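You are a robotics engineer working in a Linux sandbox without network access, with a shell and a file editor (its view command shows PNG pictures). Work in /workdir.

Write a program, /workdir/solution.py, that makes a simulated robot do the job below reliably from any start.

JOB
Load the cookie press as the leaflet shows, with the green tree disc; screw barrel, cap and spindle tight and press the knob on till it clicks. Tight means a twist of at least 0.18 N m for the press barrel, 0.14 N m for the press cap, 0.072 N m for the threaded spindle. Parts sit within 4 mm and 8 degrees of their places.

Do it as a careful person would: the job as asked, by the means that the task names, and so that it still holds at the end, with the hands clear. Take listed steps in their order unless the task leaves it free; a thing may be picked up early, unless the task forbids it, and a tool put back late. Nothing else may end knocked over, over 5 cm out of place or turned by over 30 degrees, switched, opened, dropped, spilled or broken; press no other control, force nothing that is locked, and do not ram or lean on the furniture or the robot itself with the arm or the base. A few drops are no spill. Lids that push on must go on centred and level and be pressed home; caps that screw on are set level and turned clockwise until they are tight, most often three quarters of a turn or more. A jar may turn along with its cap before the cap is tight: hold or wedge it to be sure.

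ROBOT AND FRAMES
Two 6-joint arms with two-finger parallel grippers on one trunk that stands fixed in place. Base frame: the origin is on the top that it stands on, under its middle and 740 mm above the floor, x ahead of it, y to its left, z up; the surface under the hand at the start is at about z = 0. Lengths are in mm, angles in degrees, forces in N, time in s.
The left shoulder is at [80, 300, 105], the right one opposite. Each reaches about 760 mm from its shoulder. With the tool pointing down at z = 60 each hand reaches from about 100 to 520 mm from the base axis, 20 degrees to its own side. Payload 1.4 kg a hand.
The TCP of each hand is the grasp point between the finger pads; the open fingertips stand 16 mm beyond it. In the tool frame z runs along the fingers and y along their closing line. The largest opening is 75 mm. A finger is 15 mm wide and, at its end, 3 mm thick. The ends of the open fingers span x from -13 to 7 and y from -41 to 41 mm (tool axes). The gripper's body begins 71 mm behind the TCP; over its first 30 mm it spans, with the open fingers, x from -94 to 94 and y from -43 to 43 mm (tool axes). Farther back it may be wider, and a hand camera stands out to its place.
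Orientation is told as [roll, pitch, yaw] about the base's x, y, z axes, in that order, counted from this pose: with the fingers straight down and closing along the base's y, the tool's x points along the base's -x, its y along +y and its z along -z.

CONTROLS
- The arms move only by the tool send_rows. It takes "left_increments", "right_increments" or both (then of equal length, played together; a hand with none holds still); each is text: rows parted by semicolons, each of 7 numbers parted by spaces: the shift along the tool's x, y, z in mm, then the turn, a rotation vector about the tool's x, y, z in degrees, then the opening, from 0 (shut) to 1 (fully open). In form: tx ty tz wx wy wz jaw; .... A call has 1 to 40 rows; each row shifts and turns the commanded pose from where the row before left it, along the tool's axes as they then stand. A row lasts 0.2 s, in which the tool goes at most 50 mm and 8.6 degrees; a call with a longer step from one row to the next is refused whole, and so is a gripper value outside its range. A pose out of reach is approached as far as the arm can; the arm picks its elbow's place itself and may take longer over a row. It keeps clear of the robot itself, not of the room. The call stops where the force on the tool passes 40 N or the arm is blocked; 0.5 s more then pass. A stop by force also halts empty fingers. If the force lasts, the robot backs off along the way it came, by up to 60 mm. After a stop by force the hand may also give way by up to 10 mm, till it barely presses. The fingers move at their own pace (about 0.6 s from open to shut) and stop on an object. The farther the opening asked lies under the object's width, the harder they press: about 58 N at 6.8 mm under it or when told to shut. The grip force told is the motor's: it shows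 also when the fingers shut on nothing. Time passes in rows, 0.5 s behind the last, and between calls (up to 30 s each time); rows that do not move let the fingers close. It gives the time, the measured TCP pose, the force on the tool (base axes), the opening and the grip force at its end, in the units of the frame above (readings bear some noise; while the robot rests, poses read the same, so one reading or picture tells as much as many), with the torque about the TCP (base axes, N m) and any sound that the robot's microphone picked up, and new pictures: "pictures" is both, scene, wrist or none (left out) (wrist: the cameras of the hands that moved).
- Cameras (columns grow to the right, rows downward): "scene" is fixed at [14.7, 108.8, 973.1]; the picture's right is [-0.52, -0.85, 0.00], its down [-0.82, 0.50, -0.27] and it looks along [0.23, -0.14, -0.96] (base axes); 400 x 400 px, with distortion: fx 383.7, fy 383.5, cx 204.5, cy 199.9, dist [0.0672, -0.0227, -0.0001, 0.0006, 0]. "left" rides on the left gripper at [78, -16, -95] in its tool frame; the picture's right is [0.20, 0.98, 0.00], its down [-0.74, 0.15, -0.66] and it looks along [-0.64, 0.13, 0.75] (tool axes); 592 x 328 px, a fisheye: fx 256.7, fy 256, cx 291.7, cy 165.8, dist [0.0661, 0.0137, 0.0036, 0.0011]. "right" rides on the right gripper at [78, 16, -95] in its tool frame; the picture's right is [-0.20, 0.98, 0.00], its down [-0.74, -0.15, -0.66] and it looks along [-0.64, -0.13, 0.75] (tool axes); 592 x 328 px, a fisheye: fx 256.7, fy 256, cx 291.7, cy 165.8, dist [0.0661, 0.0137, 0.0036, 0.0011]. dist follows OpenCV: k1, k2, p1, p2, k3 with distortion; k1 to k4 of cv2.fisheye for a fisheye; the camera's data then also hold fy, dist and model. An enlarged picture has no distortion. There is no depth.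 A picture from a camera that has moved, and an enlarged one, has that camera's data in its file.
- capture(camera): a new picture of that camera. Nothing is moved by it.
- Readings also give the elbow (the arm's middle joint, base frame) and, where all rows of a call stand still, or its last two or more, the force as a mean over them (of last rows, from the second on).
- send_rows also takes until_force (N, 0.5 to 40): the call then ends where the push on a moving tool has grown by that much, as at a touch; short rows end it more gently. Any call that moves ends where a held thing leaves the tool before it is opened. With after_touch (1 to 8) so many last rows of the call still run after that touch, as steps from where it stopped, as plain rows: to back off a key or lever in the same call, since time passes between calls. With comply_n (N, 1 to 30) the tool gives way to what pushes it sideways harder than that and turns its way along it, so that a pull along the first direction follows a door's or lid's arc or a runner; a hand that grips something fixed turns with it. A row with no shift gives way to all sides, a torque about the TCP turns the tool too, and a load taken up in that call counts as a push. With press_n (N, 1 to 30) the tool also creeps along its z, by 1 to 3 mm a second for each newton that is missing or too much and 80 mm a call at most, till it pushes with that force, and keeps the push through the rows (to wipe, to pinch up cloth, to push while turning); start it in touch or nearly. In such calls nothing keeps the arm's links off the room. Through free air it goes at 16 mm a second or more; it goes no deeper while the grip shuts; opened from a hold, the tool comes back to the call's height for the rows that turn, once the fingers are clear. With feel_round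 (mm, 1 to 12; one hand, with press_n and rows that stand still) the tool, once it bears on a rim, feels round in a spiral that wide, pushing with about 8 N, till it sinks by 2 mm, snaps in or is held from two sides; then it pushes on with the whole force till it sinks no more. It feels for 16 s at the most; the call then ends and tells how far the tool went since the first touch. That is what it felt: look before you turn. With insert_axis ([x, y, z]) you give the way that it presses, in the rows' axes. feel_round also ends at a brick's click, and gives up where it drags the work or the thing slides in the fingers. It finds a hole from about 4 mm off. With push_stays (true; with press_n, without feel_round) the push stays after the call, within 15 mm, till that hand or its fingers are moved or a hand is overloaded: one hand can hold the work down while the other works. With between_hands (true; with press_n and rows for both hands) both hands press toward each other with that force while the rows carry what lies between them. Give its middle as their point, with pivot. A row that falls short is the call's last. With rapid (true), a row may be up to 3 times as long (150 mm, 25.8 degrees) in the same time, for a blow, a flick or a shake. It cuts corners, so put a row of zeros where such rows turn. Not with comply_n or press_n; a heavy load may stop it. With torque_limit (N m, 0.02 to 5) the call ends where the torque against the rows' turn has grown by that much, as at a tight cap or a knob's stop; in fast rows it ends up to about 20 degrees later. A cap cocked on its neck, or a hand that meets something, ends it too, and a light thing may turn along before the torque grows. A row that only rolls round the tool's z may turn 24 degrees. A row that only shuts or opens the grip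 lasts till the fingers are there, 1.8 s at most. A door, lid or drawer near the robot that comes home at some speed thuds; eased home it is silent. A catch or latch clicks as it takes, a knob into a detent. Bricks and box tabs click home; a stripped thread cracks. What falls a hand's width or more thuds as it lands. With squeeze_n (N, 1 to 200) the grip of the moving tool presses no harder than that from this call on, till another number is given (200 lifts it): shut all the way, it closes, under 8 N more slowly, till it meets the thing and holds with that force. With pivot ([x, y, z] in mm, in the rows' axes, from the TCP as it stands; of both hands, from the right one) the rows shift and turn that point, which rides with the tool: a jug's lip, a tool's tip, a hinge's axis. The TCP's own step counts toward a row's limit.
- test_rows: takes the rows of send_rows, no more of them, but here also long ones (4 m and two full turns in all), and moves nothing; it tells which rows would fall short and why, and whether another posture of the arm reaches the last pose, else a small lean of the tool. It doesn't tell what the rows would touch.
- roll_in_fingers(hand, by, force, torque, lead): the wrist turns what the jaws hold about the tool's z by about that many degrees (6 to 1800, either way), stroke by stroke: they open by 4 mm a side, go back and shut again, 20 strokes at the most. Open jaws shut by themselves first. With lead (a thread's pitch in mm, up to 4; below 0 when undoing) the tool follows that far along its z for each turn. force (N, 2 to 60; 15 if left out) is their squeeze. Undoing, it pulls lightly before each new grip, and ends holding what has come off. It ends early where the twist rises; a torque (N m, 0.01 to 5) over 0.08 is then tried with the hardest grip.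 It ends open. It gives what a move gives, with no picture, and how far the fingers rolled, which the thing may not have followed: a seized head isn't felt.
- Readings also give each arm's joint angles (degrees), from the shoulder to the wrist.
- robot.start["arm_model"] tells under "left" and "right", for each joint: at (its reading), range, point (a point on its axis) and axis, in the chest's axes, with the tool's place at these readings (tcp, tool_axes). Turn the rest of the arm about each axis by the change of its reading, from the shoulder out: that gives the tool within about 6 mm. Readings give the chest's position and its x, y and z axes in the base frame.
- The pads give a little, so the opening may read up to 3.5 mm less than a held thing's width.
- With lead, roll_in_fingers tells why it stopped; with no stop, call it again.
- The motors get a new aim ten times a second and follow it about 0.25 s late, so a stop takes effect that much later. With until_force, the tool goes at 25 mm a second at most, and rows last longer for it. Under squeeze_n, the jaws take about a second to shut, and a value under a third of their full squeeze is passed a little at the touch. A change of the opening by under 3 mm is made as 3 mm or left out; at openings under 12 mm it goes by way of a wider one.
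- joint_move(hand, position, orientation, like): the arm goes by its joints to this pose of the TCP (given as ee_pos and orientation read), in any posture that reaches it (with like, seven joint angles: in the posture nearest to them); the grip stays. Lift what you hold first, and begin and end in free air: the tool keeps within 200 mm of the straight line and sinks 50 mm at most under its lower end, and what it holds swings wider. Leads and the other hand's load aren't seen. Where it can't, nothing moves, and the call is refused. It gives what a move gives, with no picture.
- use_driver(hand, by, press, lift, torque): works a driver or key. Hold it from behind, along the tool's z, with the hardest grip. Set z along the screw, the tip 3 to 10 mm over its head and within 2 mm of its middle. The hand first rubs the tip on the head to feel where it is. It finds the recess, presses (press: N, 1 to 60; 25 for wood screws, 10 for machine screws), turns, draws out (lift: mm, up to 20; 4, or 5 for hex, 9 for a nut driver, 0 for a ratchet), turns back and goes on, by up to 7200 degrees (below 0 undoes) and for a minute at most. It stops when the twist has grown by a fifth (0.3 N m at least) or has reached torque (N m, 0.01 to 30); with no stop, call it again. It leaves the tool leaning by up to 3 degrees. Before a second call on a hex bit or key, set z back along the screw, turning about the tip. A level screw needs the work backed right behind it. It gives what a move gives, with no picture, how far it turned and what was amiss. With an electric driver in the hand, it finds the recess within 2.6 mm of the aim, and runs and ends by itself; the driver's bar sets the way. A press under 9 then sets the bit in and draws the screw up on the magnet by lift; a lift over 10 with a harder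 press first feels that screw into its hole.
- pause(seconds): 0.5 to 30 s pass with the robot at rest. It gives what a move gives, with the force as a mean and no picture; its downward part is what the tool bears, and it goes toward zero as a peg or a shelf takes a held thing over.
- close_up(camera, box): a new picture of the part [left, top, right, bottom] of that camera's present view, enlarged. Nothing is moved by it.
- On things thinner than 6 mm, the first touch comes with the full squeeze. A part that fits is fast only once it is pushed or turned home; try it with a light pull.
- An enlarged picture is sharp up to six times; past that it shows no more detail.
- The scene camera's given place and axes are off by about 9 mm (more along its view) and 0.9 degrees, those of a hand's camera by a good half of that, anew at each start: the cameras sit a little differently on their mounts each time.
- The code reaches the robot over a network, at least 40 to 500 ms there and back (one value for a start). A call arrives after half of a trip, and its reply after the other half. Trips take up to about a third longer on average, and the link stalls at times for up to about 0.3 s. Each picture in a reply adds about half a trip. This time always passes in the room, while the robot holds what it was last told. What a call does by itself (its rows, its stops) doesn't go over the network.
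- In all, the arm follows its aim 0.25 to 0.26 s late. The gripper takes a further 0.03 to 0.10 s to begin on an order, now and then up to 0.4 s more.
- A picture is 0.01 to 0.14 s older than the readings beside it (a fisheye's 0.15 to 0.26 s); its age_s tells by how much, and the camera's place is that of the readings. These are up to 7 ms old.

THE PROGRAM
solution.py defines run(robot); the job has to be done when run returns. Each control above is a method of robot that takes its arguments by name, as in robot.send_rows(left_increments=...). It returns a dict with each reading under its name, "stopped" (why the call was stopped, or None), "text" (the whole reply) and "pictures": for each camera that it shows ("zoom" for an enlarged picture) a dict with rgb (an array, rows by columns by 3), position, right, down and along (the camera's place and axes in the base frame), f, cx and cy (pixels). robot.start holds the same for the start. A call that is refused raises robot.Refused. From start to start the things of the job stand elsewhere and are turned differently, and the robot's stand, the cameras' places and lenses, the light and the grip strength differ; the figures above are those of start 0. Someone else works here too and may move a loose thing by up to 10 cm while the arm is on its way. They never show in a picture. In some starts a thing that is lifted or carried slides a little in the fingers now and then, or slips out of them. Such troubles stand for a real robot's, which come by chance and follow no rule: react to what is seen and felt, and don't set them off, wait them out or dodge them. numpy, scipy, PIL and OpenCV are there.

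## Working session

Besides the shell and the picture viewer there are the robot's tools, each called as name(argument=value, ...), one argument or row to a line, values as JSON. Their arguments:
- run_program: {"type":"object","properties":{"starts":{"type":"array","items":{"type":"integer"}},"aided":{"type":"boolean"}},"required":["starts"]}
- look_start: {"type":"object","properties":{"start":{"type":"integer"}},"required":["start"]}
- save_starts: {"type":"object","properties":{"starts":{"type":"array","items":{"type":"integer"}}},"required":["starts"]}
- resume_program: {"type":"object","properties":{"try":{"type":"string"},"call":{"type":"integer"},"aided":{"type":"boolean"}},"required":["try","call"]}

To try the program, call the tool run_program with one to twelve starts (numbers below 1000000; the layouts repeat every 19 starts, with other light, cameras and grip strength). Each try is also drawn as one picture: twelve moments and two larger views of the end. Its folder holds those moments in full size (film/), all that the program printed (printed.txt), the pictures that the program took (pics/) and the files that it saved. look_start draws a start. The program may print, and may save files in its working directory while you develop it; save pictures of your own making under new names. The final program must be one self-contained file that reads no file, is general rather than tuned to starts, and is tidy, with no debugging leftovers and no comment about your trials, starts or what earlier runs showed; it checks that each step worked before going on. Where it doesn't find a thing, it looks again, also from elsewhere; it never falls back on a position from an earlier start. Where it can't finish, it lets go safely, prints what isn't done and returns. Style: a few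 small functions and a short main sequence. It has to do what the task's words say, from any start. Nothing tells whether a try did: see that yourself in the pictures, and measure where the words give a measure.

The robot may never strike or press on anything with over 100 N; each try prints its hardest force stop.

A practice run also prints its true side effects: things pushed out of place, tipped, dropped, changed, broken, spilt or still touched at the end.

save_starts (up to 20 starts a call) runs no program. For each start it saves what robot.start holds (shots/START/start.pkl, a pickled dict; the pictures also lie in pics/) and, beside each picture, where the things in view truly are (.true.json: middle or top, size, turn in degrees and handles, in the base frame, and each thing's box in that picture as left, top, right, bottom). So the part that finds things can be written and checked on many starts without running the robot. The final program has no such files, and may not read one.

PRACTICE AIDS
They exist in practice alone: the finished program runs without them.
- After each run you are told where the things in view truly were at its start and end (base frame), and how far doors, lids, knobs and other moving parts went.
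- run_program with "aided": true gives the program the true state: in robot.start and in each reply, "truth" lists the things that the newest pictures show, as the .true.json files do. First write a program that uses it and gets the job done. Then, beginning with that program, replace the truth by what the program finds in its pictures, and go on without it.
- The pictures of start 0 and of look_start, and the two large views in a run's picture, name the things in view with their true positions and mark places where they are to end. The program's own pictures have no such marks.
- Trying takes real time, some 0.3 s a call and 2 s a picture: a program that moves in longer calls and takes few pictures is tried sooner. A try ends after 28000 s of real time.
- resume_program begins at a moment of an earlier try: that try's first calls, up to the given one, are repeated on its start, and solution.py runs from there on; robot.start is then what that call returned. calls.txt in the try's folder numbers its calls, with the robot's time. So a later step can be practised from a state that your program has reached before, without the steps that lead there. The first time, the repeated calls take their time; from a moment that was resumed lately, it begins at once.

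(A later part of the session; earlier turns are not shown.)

```bash
cd /workdir; cat src/d_arm.py src/e_fit.py
```

```text
# ---------------------------------------------------------------- arms

STIFFNESS = np.array([350, 350, 350, 10, 10, 10])           # of the joints, N m a radian
FRICTION = np.array([0.04, 0.23, 0.17, 0.4, 0.48, 0.52])    # how far a moving joint trails its motor
OPEN = 75


class Arm:
    """One arm. Its poses are true ones: the joint offsets are taken off on the way to the motors."""

    def __init__(self, robot, name, table):
        self.robot, self.name, self.table, self.side = robot, name, table, 1 if name == "left" else -1
        self.links = Linkage(robot.start["arm_model"][name], np.array(robot.start["chest position"]))
        self.offsets, self.lead = np.zeros((2, 6))
        self.opening, self.parked = OPEN, False
        self.load = self.hold = None        # the held part and its frame in the tool's
        self.grasp = self.source = None     # the grip's width on it, and its frame where it was taken
        self.read(robot.start)
        self.order, self.goal, self.lens = self.reading, self.q, robot.start["pictures"][name]
        self.mount = self.told_mount = np.linalg.inv(self.reading) @ camera_pose(self.lens)

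    def read(self, reply):
        def value(key):
            return np.array(reply[f"{self.name}_{key}"])
        axes = Rotation.from_euler("xyz", value("orientation"), degrees=True).as_matrix() @ HANGING
        self.reply, self.width, self.moment = reply, float(value("grip_width")), value("moment")
        self.force = value("mean force" if f"{self.name}_mean force" in reply else "force")
        self.note(pose(value("ee_pos"), axes))

    def note(self, reading):
        self.reading, self.q = reading, self.links.inverse(reading)[0]
        self.tool = self.links.forward(self.q + self.offsets)[0]
        if self.load:
            self.load.frame = self.tool @ self.hold

    @property
    def aim(self):
        """Where the tool is meant to be."""
        return self.links.forward(self.goal + self.offsets)[0]

    def joints(self, goals):
        """The motor angles for true poses, and their room to the joints' ends."""
        q, room = self.links.inverse(goals)
        q = q - self.offsets
        ends = np.minimum(q - self.links.limits[:, 0], self.links.limits[:, 1] - q).min(-1)
        return q, np.where(room > -90, ends, room)

    def rows(self, postures):
        for order in self.links.forward(np.clip(postures, *(self.links.limits + [1, -1]).T))[0]:
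            pieces = 2
            while pieces > 1:
                step = np.linalg.inv(self.order) @ order
                shift, twist = step[:3, 3], turn_of(step[:3, :3])
                pieces = int(max(norm(shift) / 45, norm(twist) / 8)) + 1
                self.order = self.order @ pose(shift / pieces, turn(twist / pieces))
                yield " ".join(f"{value:.3f}" for value in (*shift / pieces, *twist / pieces, self.opening / OPEN))

    def send(self, postures, **options):
        """Sends motor angles as rows, and sees to it that the arm got there with its load."""
        rows = list(self.rows(postures))
        for first in range(0, len(rows), 40):
            self.read(self.robot.send_rows(**{f"{self.name}_increments": ";".join(rows[first:first + 40])}, **options))
            fault = self.reply["stopped"] or ("out of reach" in self.reply["text"] and "out of reach")
            if fault:
                self.order, self.goal, self.lead = self.reading, self.q, np.zeros(6)
            if self.load and self.width < self.grasp - 8:
                lost, self.load = self.load, None
                raise Missing(lost.name)
            if fault:
                raise Trouble(f"the {self.name} arm was stopped ({fault})")

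    def move(self, postures=(), rest=0, push=0.0, **options):
        """Follows postures, leading each joint by what friction and a downward push take from it."""
        postures = list(postures) or [self.goal]
        postures = np.array(postures + postures[-1:] * rest)
        tool, points, axes = self.links.forward(postures + self.offsets)
        torques = np.cross(axes, tool[:, None, :3, 3] - points) @ -UP * np.reshape(push, (-1, 1)) / 1000
        orders = postures + np.degrees(torques / STIFFNESS)
        for order, posture in zip(orders, postures):
            self.lead = np.where(np.abs(posture - self.goal) > 0.03, FRICTION * np.sign(posture - self.goal), self.lead)
            order += self.lead
            self.goal = posture
        self.send(orders, **options)

    def settle(self, point=None, tolerance=0.9, tries=4):
        """Corrects the joints till a point that rides with the tool is where it is meant to be."""
        point = self.tool[:3, 3] if point is None else point
        rider = carry(np.linalg.inv(self.tool), point)
        for _ in range(tries):
            miss = self.goal - self.q
            if norm(carry(self.aim, rider) - carry(self.tool, rider)) < tolerance and np.abs(miss).max() < 0.6 * tolerance:
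                return
            off = np.abs(miss) > [0.07, 0.07, 0.07, 0.12, 0.15, 0.25]
            self.lead = np.where(off, FRICTION * np.sign(miss), self.lead)
            share = 0.9 if np.abs(miss).max() > 1 else 0.6
            self.order = self.links.forward(self.links.inverse(self.order)[0] - share * miss * off)[0]
            self.move(rest=2)

    def paced(self, path, pace):
        """Postures along path(0..1), no farther apart than pace mm and 6 degrees."""
        tools = self.links.forward(path(np.linspace(0, 1, 13)[:, None]))[0]
        steps = np.linalg.inv(tools[:-1]) @ tools[1:]
        rows = 12 * max(norm(steps[:, :3, 3]).max() / pace, norm(turn_of(steps[:, :3, :3])).max() / 6)
        return path(np.linspace(0, 1, int(rows) + 2)[1:, None])

    def line(self, goal, pace):
        """Postures to a pose, straight in space."""
        start = self.aim
        shift, twist = goal[:3, 3] - start[:3, 3], turn_of(goal[:3, :3] @ start[:3, :3].T)
        return self.paced(
            lambda t: self.joints(pose(start[:3, 3] + t * shift, turn(t * twist) @ start[:3, :3]))[0], pace)

    def clearance(self, q, width, but=(), ground=None):
        """How far the hand, its load and the forearm keep from everything.

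        With a ground under them, the fingers' ends and the load count as needing less room.
        """
        tool, joints, _ = self.links.forward(q + self.offsets)
        balls = hand_balls(width, self.side)
        if self.load:
            along = np.linspace(0, self.load.height, 6)[:, None, None] * UP
            rim = turn(np.arange(0, 360, 45)[:, None] * UP) @ X * self.load.radius
            balls = np.r_[balls, np.pad(carry(self.hold, (along + rim).reshape(-1, 3)), ((0, 0), (0, 1)))]
        middles, ends = carry(tool, balls[:, :3]), (balls[:, 2] > -30) & (ground is not None)
        floor = np.where(ends, (ground or 0) - 4, self.table.floor)
        gaps = np.minimum(self.table.gap(middles, [self.load, *but]), middles[..., 2] - floor) - balls[:, 3]
        forearm = np.concatenate([joints[..., 2:, :], (joints[..., 2:5, :] + joints[..., 3:, :]) / 2], -2)
        return np.minimum(np.where(ends, 2 * gaps + 3, gaps).min(-1), self.table.gap(forearm, [self.load]).min(-1) - 45)

    def ease(self, tools, width, but=(), ground=None):
        """How well the arm can stand at each pose: the least of its room in the joints and to things."""
        q, room = self.joints(tools)
        return np.minimum(room, self.clearance(q, width, but, ground)) + 0.03 * np.minimum(room, 60)

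    def route(self, goal, margin=18):
        """Postures that lead to a pose round everything on the table."""
        end, room = self.joints(goal)
        if room < -2:
            raise Trouble(f"the {self.name} arm can't reach there")
        ends = np.array([self.goal, end])
        share = np.linspace(0, 1, 14)[:, None]
        need = np.minimum(margin, self.clearance(ends, self.width)[:, None] - 2 + 30 * share.T)
        spread = np.linspace(0, 1, 1500)[:, None] * [25, 25, 25, 30, 25, 25]
        vias = ends.mean(0) + spread * np.random.default_rng(0).normal(size=spread.shape)
        vias = vias[np.all((vias > self.links.limits[:, 0] + 3) & (vias < self.links.limits[:, 1] - 3), -1)]
        for batch in np.array_split(vias, [1, *range(10, len(vias), 40)]):
            legs = ends[:, None] + share * (batch[:, None, None] - ends[:, None])
            free = np.all(self.clearance(legs, self.width) > need, axis=(1, 2))
            if free.any():
                stops = [ends[0], batch[free.argmax()], ends[1]]
                return np.concatenate([self.paced(lambda t: a + t * (b - a), 30) for a, b in zip(stops, stops[1:])])
        raise Trouble(f"the {self.name} arm finds no free way")

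    def travel(self, goal):
        self.parked = False
        self.move(self.route(goal), rest=2)
        self.settle(tolerance=3, tries=2)

    def glide(self, goal, pace=8):
        self.move(self.line(goal, pace), rest=2)

    def jaws(self, opening, rest=2, **options):
        self.opening = min(opening, OPEN)
        self.move(rest=rest, **options)

    def view(self, picture):
        self.note(camera_pose(picture) @ np.linalg.inv(self.told_mount))
        return View(self, picture)

    def zoom(self, points, margin=12):
        """An enlarged picture of the part of the view that holds these points."""
        pixels = View(self, self.lens).project(points)
        middle, half = (pixels.max(0) + pixels.min(0)) / 2, np.ptp(pixels, axis=0).max() / 2 + margin
        size = np.array(self.lens["rgb"].shape[1::-1])
        half = min(max(half, 45), size.min() / 2)
        middle = np.clip(middle, half, size - half)
        box = [int(v) for v in (*(middle - half), *(middle + half))]
        return self.view(self.robot.close_up(camera=self.name, box=box)["pictures"]["zoom"])



# ---------------------------------------------------------------- fitting parts to pictures

BINS = 81       # offsets at which an edge is looked for


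def evidence(part, view, others, reach):
    """For each edge point that the view shows: how the picture changes across it, within reach mm.

    Returns the edge strengths by offset, the points, and the directions of the offsets.
    """
    points, directions = part.edges(view.eye, 2.0)
    seen = view.clear(view.project(points))
    for body in dict.fromkeys([part, *others]):
        if seen.any():
            seen[seen] = ~body.hides(points[seen], view.eye)
    points, directions = points[seen], directions[seen]
    points = points - part.dent * np.outer((points - part.at(0)) @ part.frame[:3, 1], part.frame[:3, 1])
    pixels, normals = view.project(points), unit(np.cross(directions, view.eye - points))
    if not len(points):
        return np.zeros((0, BINS)), points, normals
    square = unit(view.project(points + directions) - pixels) @ [[0, 1], [-1, 0]]
    scale = np.sum((view.project(points + normals) - pixels) * square, -1)
    spots = pixels[:, None] + (square * scale[:, None])[:, None] * np.linspace(-reach, reach, BINS)[:, None]
    blur = max(np.median(np.abs(scale)) * reach / 16, 0.6 * view.grain)
    gx, gy = (cv2.remap(slope, spots.astype(np.float32), None, cv2.INTER_LINEAR) for slope in view.slopes(blur))
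    crossing = norm(gx * square[:, None, :1] + gy * square[:, None, 1:])
    running = norm(gy * square[:, None, :1] - gx * square[:, None, 1:])
    strength = np.maximum(crossing - 1.5 * running, 0) * view.clear(spots)
    return np.sqrt(strength / (strength + 0.15)), points, normals


def match(parts, views, others, reach):
    """How well the parts' edges meet those in the views, against what lies within reach mm of them."""
    strength = np.concatenate([evidence(part, view, [*parts, *others], reach)[0] for part in parts for view in views])
    middle = strength[:, BINS // 2 - 6:BINS // 2 + 7]
    return np.sum(middle.max(1) - np.median(strength, 1)) / (len(strength) + 25 * len(views))


def fit(parts, views, shift, tilt, pivot, others=(), rounds=(1, 0.5, 0.25, 0.12)):
    """Moves parts, as one body, to where their edges best meet those in the views.

    They may lie off by about shift along and tilt about the pivot's axes.
    """
    spread, random = np.r_[shift * np.ones(3), tilt * np.ones(3)] + 1e-3, np.random.default_rng(0)
    size = max(norm(part.middle - pivot[:3, 3]) + max(part.height / 2, part.radius) for part in parts)
    gone = np.zeros(6)
    for share in rounds:
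        scatter = spread * share
        reach = max(2.5 * scatter[:3].max() + np.radians(scatter[3:].max()) * size, 1.5)
        found = [evidence(part, view, [*parts, *others], reach) for part in parts for view in views]
        strength, points, normals = map(np.concatenate, zip(*found))
        if len(strength) < 20:
            return
        table = np.pad(strength - np.percentile(strength, 30, axis=1, keepdims=True), ((0, 0), (1, 1)))
        levers = np.radians(np.cross(points - pivot[:3, 3], normals))
        slopes = np.c_[normals @ pivot[:3, :3], levers @ pivot[:3, :3]] * (BINS - 1) / 2 / reach
        step, cover = np.zeros(6), np.diag(scatter ** 2)
        for _ in range(8):
            steps = random.multivariate_normal(step, cover, 400, method="eigh")
            bins = np.clip(steps @ slopes.T + (BINS + 2) / 2, 0, BINS + 1).astype(int)
            merit = table[np.arange(len(table)), bins].mean(1)
            best = steps[np.argsort(merit - 0.002 * np.sum(((gone + steps) / spread) ** 2, -1))[-30:]]
            step, cover = best.mean(0), np.cov(best.T) + 0.05 * cover
        gone += step
        motion = pivot @ pose(step[:3], turn(step[3:])) @ np.linalg.inv(pivot)
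        pivot = motion @ pivot
        for part in parts:
            part.frame = motion @ part.frame


def sight(parts, view, shift, tilt, pivot, others, scales=(1, 3)):
    """Fits parts to an enlarged picture, first close by and then farther off. False if it doesn't show them."""
    start = [part.frame for part in parts]
    best = (SEEN, start)
    for scale in scales:
        if scale > 1:
            fit(parts, [view], scale * np.array(shift), scale * np.array(tilt), pivot, others, (1, 0.6, 0.35))
        fit(parts, [view], shift, tilt, parts[0].frame @ np.linalg.inv(start[0]) @ pivot, others)
        merit = match(parts, [view], others, 3) - 0.015 * (scale - 1)
        best = max(best, (merit, [part.frame for part in parts]), key=lambda option: option[0])
        for part, frame in zip(parts, start):
            part.frame = frame
    for part, frame in zip(parts, best[1]):
        part.frame = frame
    return best[0] > SEEN


SEEN = 0.2      # the least match of a part that an enlarged picture shows
```

```bash
cd /workdir; cat src/f_find.py src/m_survey.py
```

```text
# ---------------------------------------------------------------- finding things

# Colours against the table's wood: the mean and the spread of brightness and two hues.
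LOOKS = {
    "green": [(-0.4, -1.15, 0.2), (0.3, 0.25, 0.12)],
    "yellow": [(0, -0.5, 0.8), (0.3, 0.15, 0.22)],
    "red": [(-0.5, 1.25, -0.18), (0.3, 0.28, 0.1)],
    "orange": [(-0.8, 0.42, 0.3), (0.35, 0.13, 0.16)],
    "cream": [(0, -0.105, 0.15), (0.3, 0.03, 0.09)],
    "grey": [(-0.3, 0.01, -0.16), (0.45, 0.035, 0.09)],
}
WOOD, PAPER = (0.25, 0.025, 0.06), (0.15, 0.025, 0.05)       # the spreads of the two backgrounds
COLOURS = {"disc": "green", "cross disc": "yellow", "star disc": "red", "knob": "red", "cap": "orange",
           "ring": "orange", "dough": "cream", "barrel": None, "piston": "grey", "spindle": "grey"}
SPARES = ("cross disc", "star disc")
VOXEL, CORNER, GRID = 4, np.array([80, -480, 2]), (120, 240, 32)
VOXELS = (np.moveaxis(np.indices(GRID), 0, -1) * VOXEL + CORNER).astype(np.float32)
RESTS = [UP, -UP] + [turn(yaw * UP) @ turn(tilt * Y) @ UP for tilt, step in ((45, 45), (90, 15))
                     for yaw in range(0, 360, step)]


def backgrounds(view, table):
    """The pixels that look toward the table's top, and those that look toward the leaflet."""
    rays = view.rays(np.indices(view.rgb.shape[1::-1]).T) @ view.frame[:3, :3].T
    ground = view.eye + rays * (view.eye[2] / np.maximum(-rays[..., 2:], 1e-3))
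    frame, half = table.leaflet
    eye, along = carry(np.linalg.inv(frame), view.eye), rays @ frame[:3, :3]
    face = eye + along * ((-half[0] - eye[0]) / np.maximum(along[..., :1], 1e-3))
    paper = np.all(np.abs(face[..., 1:]) < half[1:] + [10, 5], -1) & (carry(frame, face)[..., 2] > 0)
    top = np.all((ground[..., :2] > [20, -600]) & (ground[..., :2] < [600, 600]), -1) & ~paper
    return top & ~view.fingers, paper & ~view.fingers


def colour_shares(view, top, paper):
    """For each pixel, how likely it has each of the looks."""
    tones = cv2.GaussianBlur(view.tones, (0, 0), 0.8) - np.median(view.tones[top], axis=0)
    tones[..., 1] -= 0.65 * tones[..., 2]

    def odds(mean, spread):
        return np.exp(-np.sum(((tones - mean) / spread) ** 2, -1) / 2) / np.prod(spread)
    rivals = 3 + 3 * odds(0, WOOD)
    if paper.any():
        rivals += 30 * paper * odds(np.median(tones[paper], axis=0), PAPER)
    looks = np.stack([odds(*look) for look in LOOKS.values()], -1)
    return (looks / (looks + rivals[..., None])).astype(np.float32)


def colour_votes(views, table):
    """For each look, in what share of the views each voxel over the table shows it."""
    votes, count = np.zeros((*GRID, len(LOOKS)), np.float32), np.full(GRID, 2, np.float32)
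    for view in views:
        (top, paper), pixels = backgrounds(view, table), view.project(VOXELS)
        if top.sum() < 3000:
            continue
        seen = view.inside(pixels)
        columns, rows = np.moveaxis(np.where(seen[..., None], pixels + 0.5, 0).astype(int), -1, 0)
        seen &= (top | paper)[rows, columns]
        votes[seen] += colour_shares(view, top, paper)[rows[seen], columns[seen]]
        count += seen
    return dict(zip(LOOKS, np.moveaxis(votes / count[..., None], -1, 0)))


def peaks(score, count=4):
    """The best cells of a map of the table, as their scores and places."""
    for _ in range(count):
        cell = np.array(np.unravel_index(score.argmax(), score.shape))
        yield score.max(), np.append(CORNER[:2] + cell * VOXEL, 0)
        score[tuple(slice(max(k - 8, 0), k + 9) for k in cell)] = -1


def coloured_places(part, votes):
    """Likely ways for a part to rest on the table: with its colour within it, and none of it around."""
    part.frame = pose(-part.height / 2 * UP)
    cloud = np.random.default_rng(0).uniform(-1, 1, (30000, 3)) * (np.array([part.radius] * 2 + [part.height / 2]) + 12)
    gap = part.gap(cloud)
    inner, outer = cloud[gap < 0][:150], cloud[(gap > 5) & (gap < 12)][:150]
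    layers = np.pad(np.moveaxis(votes, 2, 0), ((0, 0), (20, 20), (20, 20)))

    def mean(points):
        cells = np.rint((points - CORNER * UP) / VOXEL).astype(int) + [20, 20, 0]
        cells = cells[(cells[:, 2] >= 0) & (cells[:, 2] < GRID[2])]
        return sum(layers[z, x:x + GRID[0], y:y + GRID[1]] for x, y, z in cells) / len(cells)

    for axis, floor in itertools.product(RESTS, (4, POST) if part.height < 5 else (6,)):
        frame = standing((0, 0, 0), axis)
        frame = lifted(frame, floor - carry(frame, inner)[:, 2].min())
        for score, place in peaks(mean(carry(frame, inner)) - mean(carry(frame, outer))):
            yield score * (1.5 if axis[2] == 1 else 1), pose(place) @ frame @ part.frame


def lying_places(part, views):
    """Likely places of a lying tube, which mirrors the table: each edge votes for the axis it would outline."""
    votes, levels = np.zeros((2, 2, 24, *GRID[:2])), (part.radius, part.radius + BOARD)
    for view in views:
        gx, gy = (slope[..., 0] for slope in view.slopes(1.0))
        edge = cv2.Canny((1000 * gx).astype(np.int16), (1000 * gy).astype(np.int16), 50, 100, L2gradient=True) > 0
        edge &= ~view.fingers
        pixels = np.argwhere(edge)[:, ::-1]
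        rays, beside = (view.rays(p) @ view.frame[:3, :3].T for p in (pixels, pixels + unit(np.c_[gy[edge], -gx[edge]])))
        normals = unit(np.cross(rays, beside))
        yaws = np.degrees(np.arctan2(normals[:, 0], -normals[:, 1])) % 180
        normals *= np.sign(np.sum(normals * np.cross(turn(yaws[:, None] * UP) @ X, rays), -1))[:, None]
        for k, side in np.ndindex(2, 2):
            start = view.eye + (2 * side - 1) * part.radius * normals
            far = (start[:, 2] - levels[k]) / np.maximum(-rays[:, 2], 1e-3)
            cells = ((start + rays * far[:, None] - CORNER)[:, :2] / VOXEL + 0.5)
            votes[k, side] += np.histogramdd(np.c_[yaws / 7.5, cells], [np.arange(n + 1) for n in votes.shape[2:]])[0]
    votes = ndimage.gaussian_filter1d(np.sqrt(votes), 0.6, 2, mode="wrap")
    cells = np.moveaxis(np.indices((33, 33)) - 16, 0, -1) * VOXEL
    for k, j in np.ndindex(2, 24):
        axis = turn(7.5 * (j + 0.5) * UP) @ X
        off = cells @ np.cross(UP, axis)[:2]
        line = (np.abs(cells @ axis[:2]) < part.height / 2) * (np.exp(-off ** 2 / 12) - 0.35 * np.exp(-off ** 2 / 100))
        for score, place in peaks(np.minimum(*(cv2.filter2D(side, -1, line) for side in votes[k, :, j]))):
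            yield score, standing(place + levels[k] * UP - part.height / 2 * axis, axis)


def best_views(part, views, count=8):
    def worth(view):
        return view.clear(view.project(outline([part]))).mean() / norm(view.eye - part.middle)
    return sorted(views, key=worth)[-count:]


def find(table, part, views, votes):
    """Stands a part where it best fits the views, and tells how well it does."""
    if part.name == "barrel":
        places, shift = lying_places(part, views), (2.5, 2.5, 10)
    else:
        votes = votes[COLOURS[part.name]].copy()
        votes[votes > 0.05] *= table.gap(VOXELS[votes > 0.05]) > 2
        if part.name in SPARES:
            votes *= norm(VOXELS - table.post) < 120
        places, shift = coloured_places(part, votes), (5, 5, 3)
    tried, options = [], []
    for score, part.frame in sorted(places, key=lambda place: -place[0]):
        if len(tried) == 10 or (options and score < 0.6 * options[0][1]):
            break
        if table.gap(part.middle[None]) > 8 and not any(
                norm(middle - part.middle) < 25 and abs(axis @ part.axis) > 0.8 for middle, axis in tried):
            tried.append((part.middle, part.axis))
            near = best_views(part, views)
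            fit([part], near, shift, (3, 3, 0), part.centre, rounds=(1, 0.5))
            fit([part], near, 2, (8, 8, 0), part.centre, rounds=(1, 0.5, 0.25))
            options.append((match([part], near, [], 6), score, part.frame))
    merit, _, part.frame = max(options, key=lambda option: option[0] * option[1])
    return merit


def find_leaflet(views):
    """The box round the leaflet, from the features that lie in its leaning plane."""
    points = []
    for i, j, a, b in matched_rays(views):
        a, b, base = a @ views[i].frame[:3, :3].T, b @ views[j].frame[:3, :3].T, views[j].eye - views[i].eye
        square = np.cross(a, b)
        good = (np.abs(unit(square) @ base) < 2) & (norm(square) > 0.15)
        points.append((views[i].eye + a * (np.sum(np.cross(base, b) * square, -1) / norm(square) ** 2)[:, None])[good])
    points = np.concatenate(points)
    points = points[np.all((points > [250, -500, 15]) & (points < [750, 500, 300]), -1)]
    trios = points[np.random.default_rng(0).integers(len(points), size=(500, 3))]
    normals = unit(np.cross(trios[:, 1] - trios[:, 0], trios[:, 2] - trios[:, 0]))
    near = np.abs(points @ normals.T - np.sum(normals * trios[:, 0], -1)) < 5
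    points = points[near[:, (near.sum(0) * (np.abs(normals[:, 0]) > 0.5)).argmax()]]
    normal = np.linalg.svd(points - points.mean(0), full_matrices=False)[2][2]
    back = normal * np.sign(normal[0])
    side = unit(np.cross(UP, back))
    frame = pose(points.mean(0), np.column_stack([back, side, np.cross(back, side)]))
    ends = np.percentile((points - points.mean(0)) @ side, [0.5, 99.5])
    half = np.array([40, np.ptp(ends) / 2 + 25, 160])
    return frame @ pose([half[0] - 2, ends.mean(), half[2] - 10 - frame[2, 3] / frame[2, 2]]), half


# ---------------------------------------------------------------- survey

# For the left arm, mirrored for the right: the tool's x, y, z, yaw, pitch and lean.
LOOKOUTS = [(320, 300, 160, 0, 0, 0), (210, 330, 165, -80, 5, 12), (215, 280, 160, -10, 3, 0),
            (250, 130, 160, -20, 0, 0), (220, 30, 170, -100, 5, 25), (160, 80, 270, -45, 35, 0),
            (220, 160, 190, 0, 40, -30), (260, 330, 270, -55, 35, 25)]
PARKING = (230, 350, 220, 10, 22, 0)


def station(arm, x, y, z, yaw, pitch, lean):
    return pose([x, y * arm.side, z], facing(yaw * arm.side, pitch, lean * arm.side))


def park(arms):
    for arm in arms:
        if not arm.parked:
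            arm.travel(station(arm, *PARKING))
            arm.parked = True


def tour(arm, attempt):
    """Pictures from an arm's lookouts. These shift from one attempt to the next, and rise over what is in the way."""
    views, random = [], np.random.default_rng(attempt)
    for lookout in LOOKOUTS:
        lookout = lookout + min(attempt, 1) * random.uniform(-1, 1, 6) * [25, 25, 0, 15, 0, 0]
        for rise in (0, 50, 100):
            tool = station(arm, *lookout + rise * np.array([0, 0, 1, 0, 0.25, 0]))
            if arm.joints(tool)[1] > 1 and arm.clearance(arm.joints(tool)[0], arm.width) > 15:
                arm.travel(tool)
                views.append(arm.view(arm.robot.capture(camera=arm.name)["pictures"][arm.name]))
                break
    park([arm])
    return views


def chart(table, views, but=()):
    """Maps the parts that lie about. One that the views don't show stays where it was last seen."""
    votes, known = colour_votes(views, table), table.parts
    table.parts = {part.name: part for part in but if part} if known and known["ring"] in but else {}
    for name in COLOURS:
        part = known.get(name) or Part(name)
        before = part.frame
        if part not in but and find(table, part, views, votes) < 0.14 and before is not None:
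            part.frame = before
        table.parts[name] = part
        if name == "disc" and table.post is None:
            table.post = part.at(0) * [1, 1, 0]
        if name == "ring":
            table.press = table.press or [part]
            table.stack(part.middle, part.height / 2)
    table.floor = BOARD


def first_survey(arms, table):
    views = []
    for arm in arms:
        arm.glide(pose([-10, 0, 150 - arm.aim[2, 3]]) @ arm.aim, 12)
        views += tour(arm, 0)
    calibrate(arms, views)
    table.leaflet = find_leaflet(views)
    chart(table, views)
    table.fixtures += [pillar("post", table.post, 12, POST),
                       pillar("holder", table.parts["spindle"].at(0) * [1, 1, 0], 14, 36)]


def search(arms, table, name, attempt):
    """Surveys the table anew for a missing thing, well clear of where a missing press may stand."""
    fixtures = table.fixtures
    if name == "press":
        top = max(outline(table.press)[:, 2])
        table.fixtures = fixtures + [pillar("unknown", table.press[0].at(0), 120, top)]
    table.floor = TALLEST
    try:
        park(arms)
        views = [view for arm in arms for view in tour(arm, attempt)]
    finally:
        table.fixtures, table.floor = fixtures, BOARD
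    chart(table, views, [arm.load for arm in arms] + table.press[int(name == "press"):])
```

```bash
cd /workdir; cat src/p_hands.py src/q_screw.py src/z_main.py
```

```text
# ---------------------------------------------------------------- taking

# The height on the part that meets this spot of the tool, the tool's pitches against the part's
# axis (the best first), and the squeeze in N.
Grip = namedtuple("Grip", "height spot pitches squeeze")
GRIPS = {
    "disc": Grip(1.2, (2, 0, 12), (12, 20, 4, 28, -8), 25),
    "barrel": Grip(72, (-2, 0, 2), (55, 63, 45, -55, -65, -45, 30, 70, -75), 200),
    "dough": Grip(70, (0, 0, 8), (20, 28, 12, 36, 45, 55, 65, -55, 75, -65), 4),
    "piston": Grip(19.5, (2, 0, 12.5), (12, 20, 28, 4, -8, -20), 200),
    "cap": Grip(8, (1, 0, 10), (12, 20, 28, 4, -8, -20), 200),
    "spindle": Grip(89, (-1, 0, 4), (30, 25, 36, 45, 55, 65, -55, -65), 200),
    "knob": Grip(9, (1, 0, 10), (28, 22, 35, -28, -36, -45), 200),
}
REVERSIBLE = ("disc", "barrel", "dough")
YAWS = np.arange(-180, 180, 6.0)
STANDOFF = 48       # how far behind a grip the hand stops to look

Stance = namedtuple("Stance", "score arm frame hold")


def holding(grip, pitch):
    """The frame of a part in that of the tool which grips it."""
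    return pose(grip.spot) @ np.linalg.inv(pose(grip.height * UP, facing(0, pitch)))


def girth(part, height):
    radii = np.arange(0, 40, 0.25)
    return 2 * radii[part.gap(carry(part.frame, np.outer(radii, X) + height * UP)) <= 0].max()


def ground(part):
    return min(outline([part])[:, 2].min(), BOARD + 5)


def room_at_press(arm, part, hold, width):
    """For each yaw, how well the arm can stand over the press and put a part in."""
    table, place = arm.table, PLACES[part.name]
    low, high = (spun(table.seat(level), YAWS) @ np.linalg.inv(hold)
                 for level in (max(place.rest, place.rim + 12 - GRIPS[part.name].height), place.rim + 20))
    return np.minimum(arm.ease(low, width, [part, *table.press], 0), arm.ease(high, width, [part, *table.press], 0) + 2)


def stance(arms, part, width):
    """The best arm and grip for a part, both to take it and to put it in."""
    grip, options, frames = GRIPS[part.name], [], spun(part.frame, YAWS)
    if part.name in REVERSIBLE:
        frames = np.r_[frames, frames @ pose(part.height * UP, turn(180 * X))]
    for (rank, pitch), arm in itertools.product(enumerate(grip.pitches), arms):
        hold = holding(grip, pitch)
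        downward = frames[(frames @ np.linalg.inv(hold))[:, 2, 2] < -0.3]
        if len(downward) and not any(option.score > 15 - 0.5 * rank for option in options):
            tools = downward @ np.linalg.inv(hold)
            score = np.minimum(arm.ease(tools, width, [part], ground(part)),
                               arm.ease(backed(tools, STANDOFF), OPEN, [], ground(part)) + 3)
            score = score - 0.01 * norm(turn_of(tools[:, :3, :3] @ arm.tool[:3, :3].T))
            if score.max() > 3:
                worth = min(score.max(), room_at_press(arm, part, hold, width).max(), 16)
                if worth > 3:
                    options.append(Stance(worth - 0.5 * rank, arm, downward[score.argmax()], hold))
    if not options:
        raise Trouble(f"there is no room to grip the {part.name} as it lies")
    return max(options, key=lambda option: option.score)


def approach(arms, part, width):
    """Brings a hand right behind its grip on a part, and finds the part exactly from there."""
    for _ in range(3):
        near_first = sorted(arms, key=lambda arm: -arm.side * part.middle[1])
        _, arm, part.frame, hold = stance(near_first, part, width)
        park([other for other in arms if other is not arm])
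        arm.opening, before = OPEN, part.frame
        arm.travel(backed(part.frame @ np.linalg.inv(hold), STANDOFF))
        view = arm.zoom(outline([part]), 30)
        if not sight([part], view, 3, (3, 3, 0), part.centre, arm.table.around(part)):
            raise Missing(part.name)
        if norm(part.at(0) - before[:3, 3]) < 9 and angle(part.axis, before[:3, 2]) < 6:
            break
    return arm, hold


def measure_load(arm, view):
    """Finds how the load sits in the fingers."""
    part = arm.load
    seen = sight([part], view, (2, 0.5, 2), (0.7, 3, 0.7), arm.tool @ pose(GRIPS[part.name].spot), arm.table.around(part))
    arm.hold = np.linalg.inv(arm.tool) @ part.frame
    return seen


def take(arms, part):
    grip = GRIPS[part.name]
    width = girth(part, grip.height)
    arm, hold = approach(arms, part, width + 9)
    tool = part.frame @ np.linalg.inv(hold)
    rooms = [arm.ease(tool, width + spare, [part], ground(part)) for spare in (9, 16)]
    arm.opening = width + (16 if rooms[1] > min(rooms[0], 10) - 1 else 9)
    tips = carry(tool, finger_corners(arm.opening)[:, 0].reshape(-1, 3))[:, 2].min()
    tool = lifted(tool, max(ground(part) + min(grip.height - 2.7, 2) - tips, 0))
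    arm.glide(backed(tool, 28), 10)
    arm.settle(tolerance=1.2, tries=2)
    arm.glide(tool, 7)
    if tips > ground(part):
        arm.settle(tolerance=1.2, tries=2)
    arm.jaws(0, 6, squeeze_n=grip.squeeze)
    if not 0.7 * width < arm.width < width + 4:
        raise Missing(part.name)
    part.dent = max(1 - arm.width / width, 0) if part.name == "dough" else 0.0
    arm.load, arm.hold = part, np.linalg.inv(arm.tool) @ part.frame
    arm.grasp, arm.source = arm.width, part.frame
    arm.glide(lifted(arm.aim, 50))
    measure_load(arm, arm.zoom(outline([part]), 20))


# ---------------------------------------------------------------- putting in

def circle(table, height, radius=32):
    return carry(table.seat(height), radius * turn(YAWS[:, None] * UP) @ X)


def find_press(arm, view, height, others):
    """Finds the press in an enlarged picture, most exactly about a height."""
    table = arm.table
    shown = [part for part in table.press if part.name != "dough"]
    seen = sight(shown, view, (2.5, 2.5, 1.5), (0.2, 0.2, 0), table.seat(height), others)
    table.stack(table.press[0].at(height), height)
    return seen


def astray(table, part, height):
    """How far a part's foot is beside the press's axis, how far above a height, and how much it leans."""
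    offset = part.at(0) - table.seat(height)[:3, 3]
    return norm(offset[:2]), offset[2], angle(part.axis, UP)


def longest_run(free):
    """The highest yaw and the span of the longest run of free yaws."""
    labels = ndimage.label(np.tile(free, 2))[0]
    run = np.flatnonzero(labels == np.bincount(labels, labels > 0).argmax()) if free.any() else np.zeros(1)
    span = min(6 * np.ptp(run), 150)
    return YAWS[0] + 6 * run.mean() + span / 2, span


def over(arm, height, yaw):
    """The tool's pose that holds its load on the press's axis."""
    return spun(arm.table.seat(height), yaw) @ np.linalg.inv(arm.hold)


def look_at_both(arm, rim):
    view = arm.zoom(np.r_[outline([arm.load]), circle(arm.table, rim)])
    if not measure_load(arm, view):
        raise Trouble(f"the {arm.load.name} doesn't show in the fingers")
    return find_press(arm, view, rim, [arm.load])


def deepest(arm, yaw, opening):
    """How low the load can be held before it rests or the fingers near the press."""
    place = PLACES[arm.load.name]
    levels = np.arange(place.rim + 12, place.rest - 3, -0.5)
    balls = np.r_[hand_balls(arm.width, arm.side), hand_balls(opening, arm.side)]
    gaps = arm.table.gap(carry(over(arm, levels, yaw), balls[:, :3]), [arm.load]) - balls[:, 3]
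    return levels[max(np.cumprod(gaps.min(-1) > 2.8).sum() - 1, 0)]


def bring(arm, yaw):
    """Carries the load over the press. Where it will hide the press, the hand first looks from farther back."""
    rim = PLACES[arm.load.name].rim
    tool = over(arm, rim + 20, yaw)
    hidden = arm.hold[0, 2] > 0.25
    if hidden:
        ways = np.arange(-180, 180, 15)
        tools = pose(turn(ways[:, None] * UP) @ unit(tool[:3, 2] * [1, 1, 0]) * -90) @ tool
        tool = tools[np.argmax(np.minimum(arm.ease(tools, arm.width), 10) - np.abs(ways) / 30)]
    arm.travel(tool)
    if not look_at_both(arm, rim):
        raise Missing("press")
    if hidden:
        arm.travel(over(arm, rim + 20, yaw))


def insert(arm, yaw, opening):
    """Lines the load up with the press and lowers it in."""
    part, table, place = arm.load, arm.table, PLACES[arm.load.name]
    for _ in range(4):
        for _ in range(4):
            arm.glide(over(arm, max(place.rim + 6, deepest(arm, yaw, opening)), yaw), 5)
            arm.settle(part.at(0), 0.7)
            look_at_both(arm, place.rim)
            aside, _, lean = astray(table, part, 0)
            if aside < 0.8 and lean < 2:
                break
        depth = deepest(arm, yaw, opening)
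        if depth > place.rim:
            return
        for level in sorted({max(depth, place.rim - 12), depth}, reverse=True):
            arm.glide(over(arm, level, yaw), 3 if level > place.rim - 20 else 8)
            look_at_both(arm, place.rim)
            aside, above, lean = astray(table, part, max(level, place.rest))
            if aside > 3.5 or above > 2.5 or lean > 6:
                break
        else:
            return
        arm.glide(lifted(arm.aim, place.rim + 10 - level), 5)
    raise Trouble(f"the {part.name} doesn't go in")


def let_go(arm, opening):
    if arm.load:
        arm.load.dent, arm.load = 0.0, None
    arm.jaws(opening, 3)
    arm.glide(backed(arm.aim, 40))


def green_share(view, points):
    columns, rows = np.rint(view.project(points)[view.clear(view.project(points))]).astype(int).T
    return np.sum(view.rgb[rows, columns, 1] > view.rgb[rows, columns, 0]) / max(len(rows), 1)


def inspect(arm, part):
    """Checks that a part which the hand has left rests in the press."""
    table, place = arm.table, PLACES[part.name]
    part.frame = table.seat(place.rest)
    view = arm.zoom(np.r_[outline([part]), circle(table, place.rim)])
    if not find_press(arm, view, place.rim, [part]):
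        raise Missing("press")
    part.frame = table.seat(place.rest)
    if part.name == "disc":     # the ring's wall mirrors it, so its colour tells more than its edges
        seen = green_share(view, circle(table, place.rim, 26)) < 0.03 < 0.5 < green_share(view, circle(table, 12, 19))
    else:
        seen = sight([part], view, (1, 1, 2), (2, 2, 0), part.centre, table.press)
    if not seen:
        raise Missing(part.name)
    aside, above, lean = astray(table, part, place.rest)
    if aside > 3.5 or above > 3.5 or part.at(0)[2] < table.seat(place.seat - 4)[2, 3] or lean > 6:
        raise Trouble(f"the {part.name} sits {above:.0f} mm high and {lean:.0f} degrees askew")


def press_home(arm):
    """Pushes the load down ever harder till it clicks."""
    for push in range(8, 34, 4):
        arm.move(rest=2, push=push)
        clicked = "snap" in arm.reply["text"] or "click" in arm.reply["text"]
        if clicked:
            break
    arm.move(rest=3, push=np.linspace(push, 0, 5)[1:])
    if not clicked:
        raise Trouble(f"the {arm.load.name} doesn't click")


def put_in(arm):
    part, place = arm.load, PLACES[arm.load.name]
    opening = girth(part, GRIPS[part.name].height) + (4 if part.name == "piston" else 12)
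    room = room_at_press(arm, part, arm.hold, opening)
    yaw, span = longest_run(room > min(8, room.max() - 3)) if part.name == "spindle" else (YAWS[room.argmax()], 0)
    bring(arm, yaw)
    insert(arm, yaw, opening)
    if part.name == "spindle":      # it stands by itself only once its thread has caught
        stroke(arm, arm.table.seat(place.rest), arm.hold, yaw, span, THREADS["spindle"]._replace(push=6), [])
    if part.name == "knob":
        press_home(arm)
    let_go(arm, opening)
    if part.name != "dough":        # the dough is out of sight, and the piston's height will tell of it
        inspect(arm, part)


# ---------------------------------------------------------------- screwing

# How a threaded part is gripped, its thread's lead, the twist that is tight in N m, and the push in N
# by which the table's friction holds the press against that twist.
Thread = namedtuple("Thread", "grip lead tight push")
THREADS = {
    "barrel": Thread(Grip(95, (0, 0, 4), (12, 20, 4, 28), 200), 3, 0.18, 26),
    "cap": Thread(GRIPS["cap"]._replace(pitches=(12, 20, 28, 4)), 3, 0.14, 22),
    "spindle": Thread(GRIPS["spindle"]._replace(pitches=(25, 30, 20, 36)), 4, 0.072, 15),
}


def sweep(arms, part, grip):
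    """The arm, the hold, the first yaw and the span of the longest free stroke round a part's axis."""
    options = []
    for arm, pitch in itertools.product(arms, grip.pitches):
        hold = holding(grip, pitch)
        tools = spun(pose(part.at(0)), YAWS) @ np.linalg.inv(hold)
        rooms = [arm.ease(backed(tools, by), OPEN, [part, *arm.table.press], 0) for by in (0, 35)]
        start, span = longest_run((rooms[0] > 9) & (rooms[1] > 3))
        options.append((span - 2 * abs(pitch - 12) - 30 * arm.parked, arm, hold, start, span))
    best = max(options, key=lambda option: option[0])
    if best[-1] < 20:
        raise Trouble(f"there is no room to turn the {part.name}")
    return best[1:]


def is_tight(twists, thread):
    """Whether the last two twists pass the wrist's own friction by the tight one."""
    return len(twists) > 2 and min(twists[-2:]) - min(np.median(twists), 0.14) > thread.tight + 0.015


def stroke(arm, axis, hold, start, span, thread, twists):
    """Turns the gripped part clockwise while pressing down, noting the twists. Tells the yaw that it got to."""
    push = thread.push
    arm.move(rest=3, push=np.linspace(0, push, 4))
    for angles in np.split(np.linspace(0, span, 4 * int(span / 26 + 1) + 1)[1:], int(span / 26 + 1)):
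        tools = spun(lifted(axis, -thread.lead * angles / 360), start - angles) @ np.linalg.inv(hold)
        arm.move(arm.joints(tools)[0], push=push)
        twists.append(arm.moment[2])
        push = np.clip(push + 0.5 * (thread.push - arm.force[2]), 0.5 * thread.push, thread.push + 5)
        if angles[0] > span / 8 + 10 and is_tight(twists, thread):
            break
    arm.move(rest=3, push=np.linspace(push, 0, 5)[1:])
    return start - angles[-1]


def follow(arm, part):
    """Finds the press and the part that is being screwed in. Tells how far that stands above its seat."""
    table, place = arm.table, PLACES[part.name]
    view = arm.zoom(np.r_[outline([part]), circle(table, place.rim)])
    if not sight([part], view, (2, 2, 1.2), (0.3, 0.3, 0), part.centre, table.press):
        raise Missing("press")
    part.frame = pose(part.middle - part.height / 2 * UP)
    table.stack(np.append(part.at(0)[:2], table.press[0].at(0)[2]), 0)
    find_press(arm, view, place.rim, [part])
    return astray(table, part, place.seat)[1]


def screw(arms, part):
    thread, place, twists = THREADS[part.name], PLACES[part.name], []
    arm, hold, start, span = sweep(arms, part, thread.grip)
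    width = girth(part, thread.grip.height)

    def gripping(yaw):
        return spun(pose(part.at(0)), yaw) @ np.linalg.inv(hold)
    park([other for other in arms if other is not arm])
    arm.opening = min(width + 16, OPEN)
    arm.travel(backed(gripping(start), 35))
    follow(arm, part)
    for _ in range(int(((place.rest - place.seat) / thread.lead + 1.5) * 360 / span) + 1):
        arm.glide(gripping(start), 7)
        arm.settle(tolerance=1.5, tries=2)
        arm.jaws(0, squeeze_n=200)
        yaw = stroke(arm, pose(part.at(0)), hold, start, span, thread, twists)
        part.frame = pose(np.append(carry(arm.tool @ hold, thread.grip.height * UP)[:2],
                                    part.at(0)[2] - thread.lead * (start - yaw) / 360))
        arm.jaws(width + 16)
        arm.move(arm.joints(gripping(np.linspace(yaw, start, int((start - yaw) / 6) + 2)))[0], rest=2)
        if follow(arm, part) < 2 and is_tight(twists, thread):
            arm.glide(backed(arm.aim, 35))
            return
    raise Trouble(f"the {part.name} doesn't get tight")


# ---------------------------------------------------------------- the job

STEPS = ("disc", "barrel", "dough", "piston", "cap", "spindle", "knob")


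def withdraw(arm):
    """Gets a hand clear after a step went wrong. It keeps what it holds."""
    if arm.parked:
        return
    try:
        arm.move(rest=5)
        if arm.load:
            arm.glide(lifted(arm.aim, np.clip(PLACES[arm.load.name].rim + 20 - arm.load.at(0)[2], 0, 70)))
        elif arm.tool[2, 3] < 230:
            let_go(arm, arm.width + 12)
    except Trouble as trouble:
        print(f"while withdrawing: {trouble}")


def give_up(arm):
    """Puts back what the hand holds, and gets it clear."""
    try:
        if arm.load:
            tool = arm.source @ np.linalg.inv(arm.hold)
            arm.travel(lifted(tool, 50))
            arm.glide(lifted(tool, 1))
            let_go(arm, arm.width + 10)
        park([arm])
    except Trouble as trouble:
        print(f"while clearing the {arm.name} hand: {trouble}")


def assemble(arms, table, part):
    """Puts a part in its place in the press, and tries again where that goes wrong."""
    missing, inside = None, False
    for attempt in range(1, 7):
        try:
            if missing:
                search(arms, table, missing, attempt)
                if inside:
                    part.frame = table.seat(part.at(0)[2] - table.press[0].at(0)[2])
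            if not inside:
                if not any(arm.load for arm in arms):
                    take(arms, part)
                put_in(next(arm for arm in arms if arm.load))
                inside = True
            if part.name in THREADS:
                screw(arms, part)
            table.press.append(part)
            table.stack(table.press[0].at(0), 0)
            return
        except Trouble as trouble:
            print(f"{part.name}: {trouble}")
            missing = getattr(trouble, "name", None)
            for arm in arms:
                withdraw(arm)
    raise Trouble(f"gave up on the {part.name}")


def run(robot):
    table = Table()
    arms = [Arm(robot, name, table) for name in ("left", "right")]
    try:
        first_survey(arms, table)
        for name in STEPS:
            assemble(arms, table, table.parts[name])
        park(arms)
        print("The press is loaded, tight and has its knob on.")
    except Trouble as trouble:
        done = [part.name for part in table.press]
        print(f"Stopped: {trouble}. Not done: {', '.join(name for name in STEPS if name not in done)}.")
        for arm in arms:
            give_up(arm)
```

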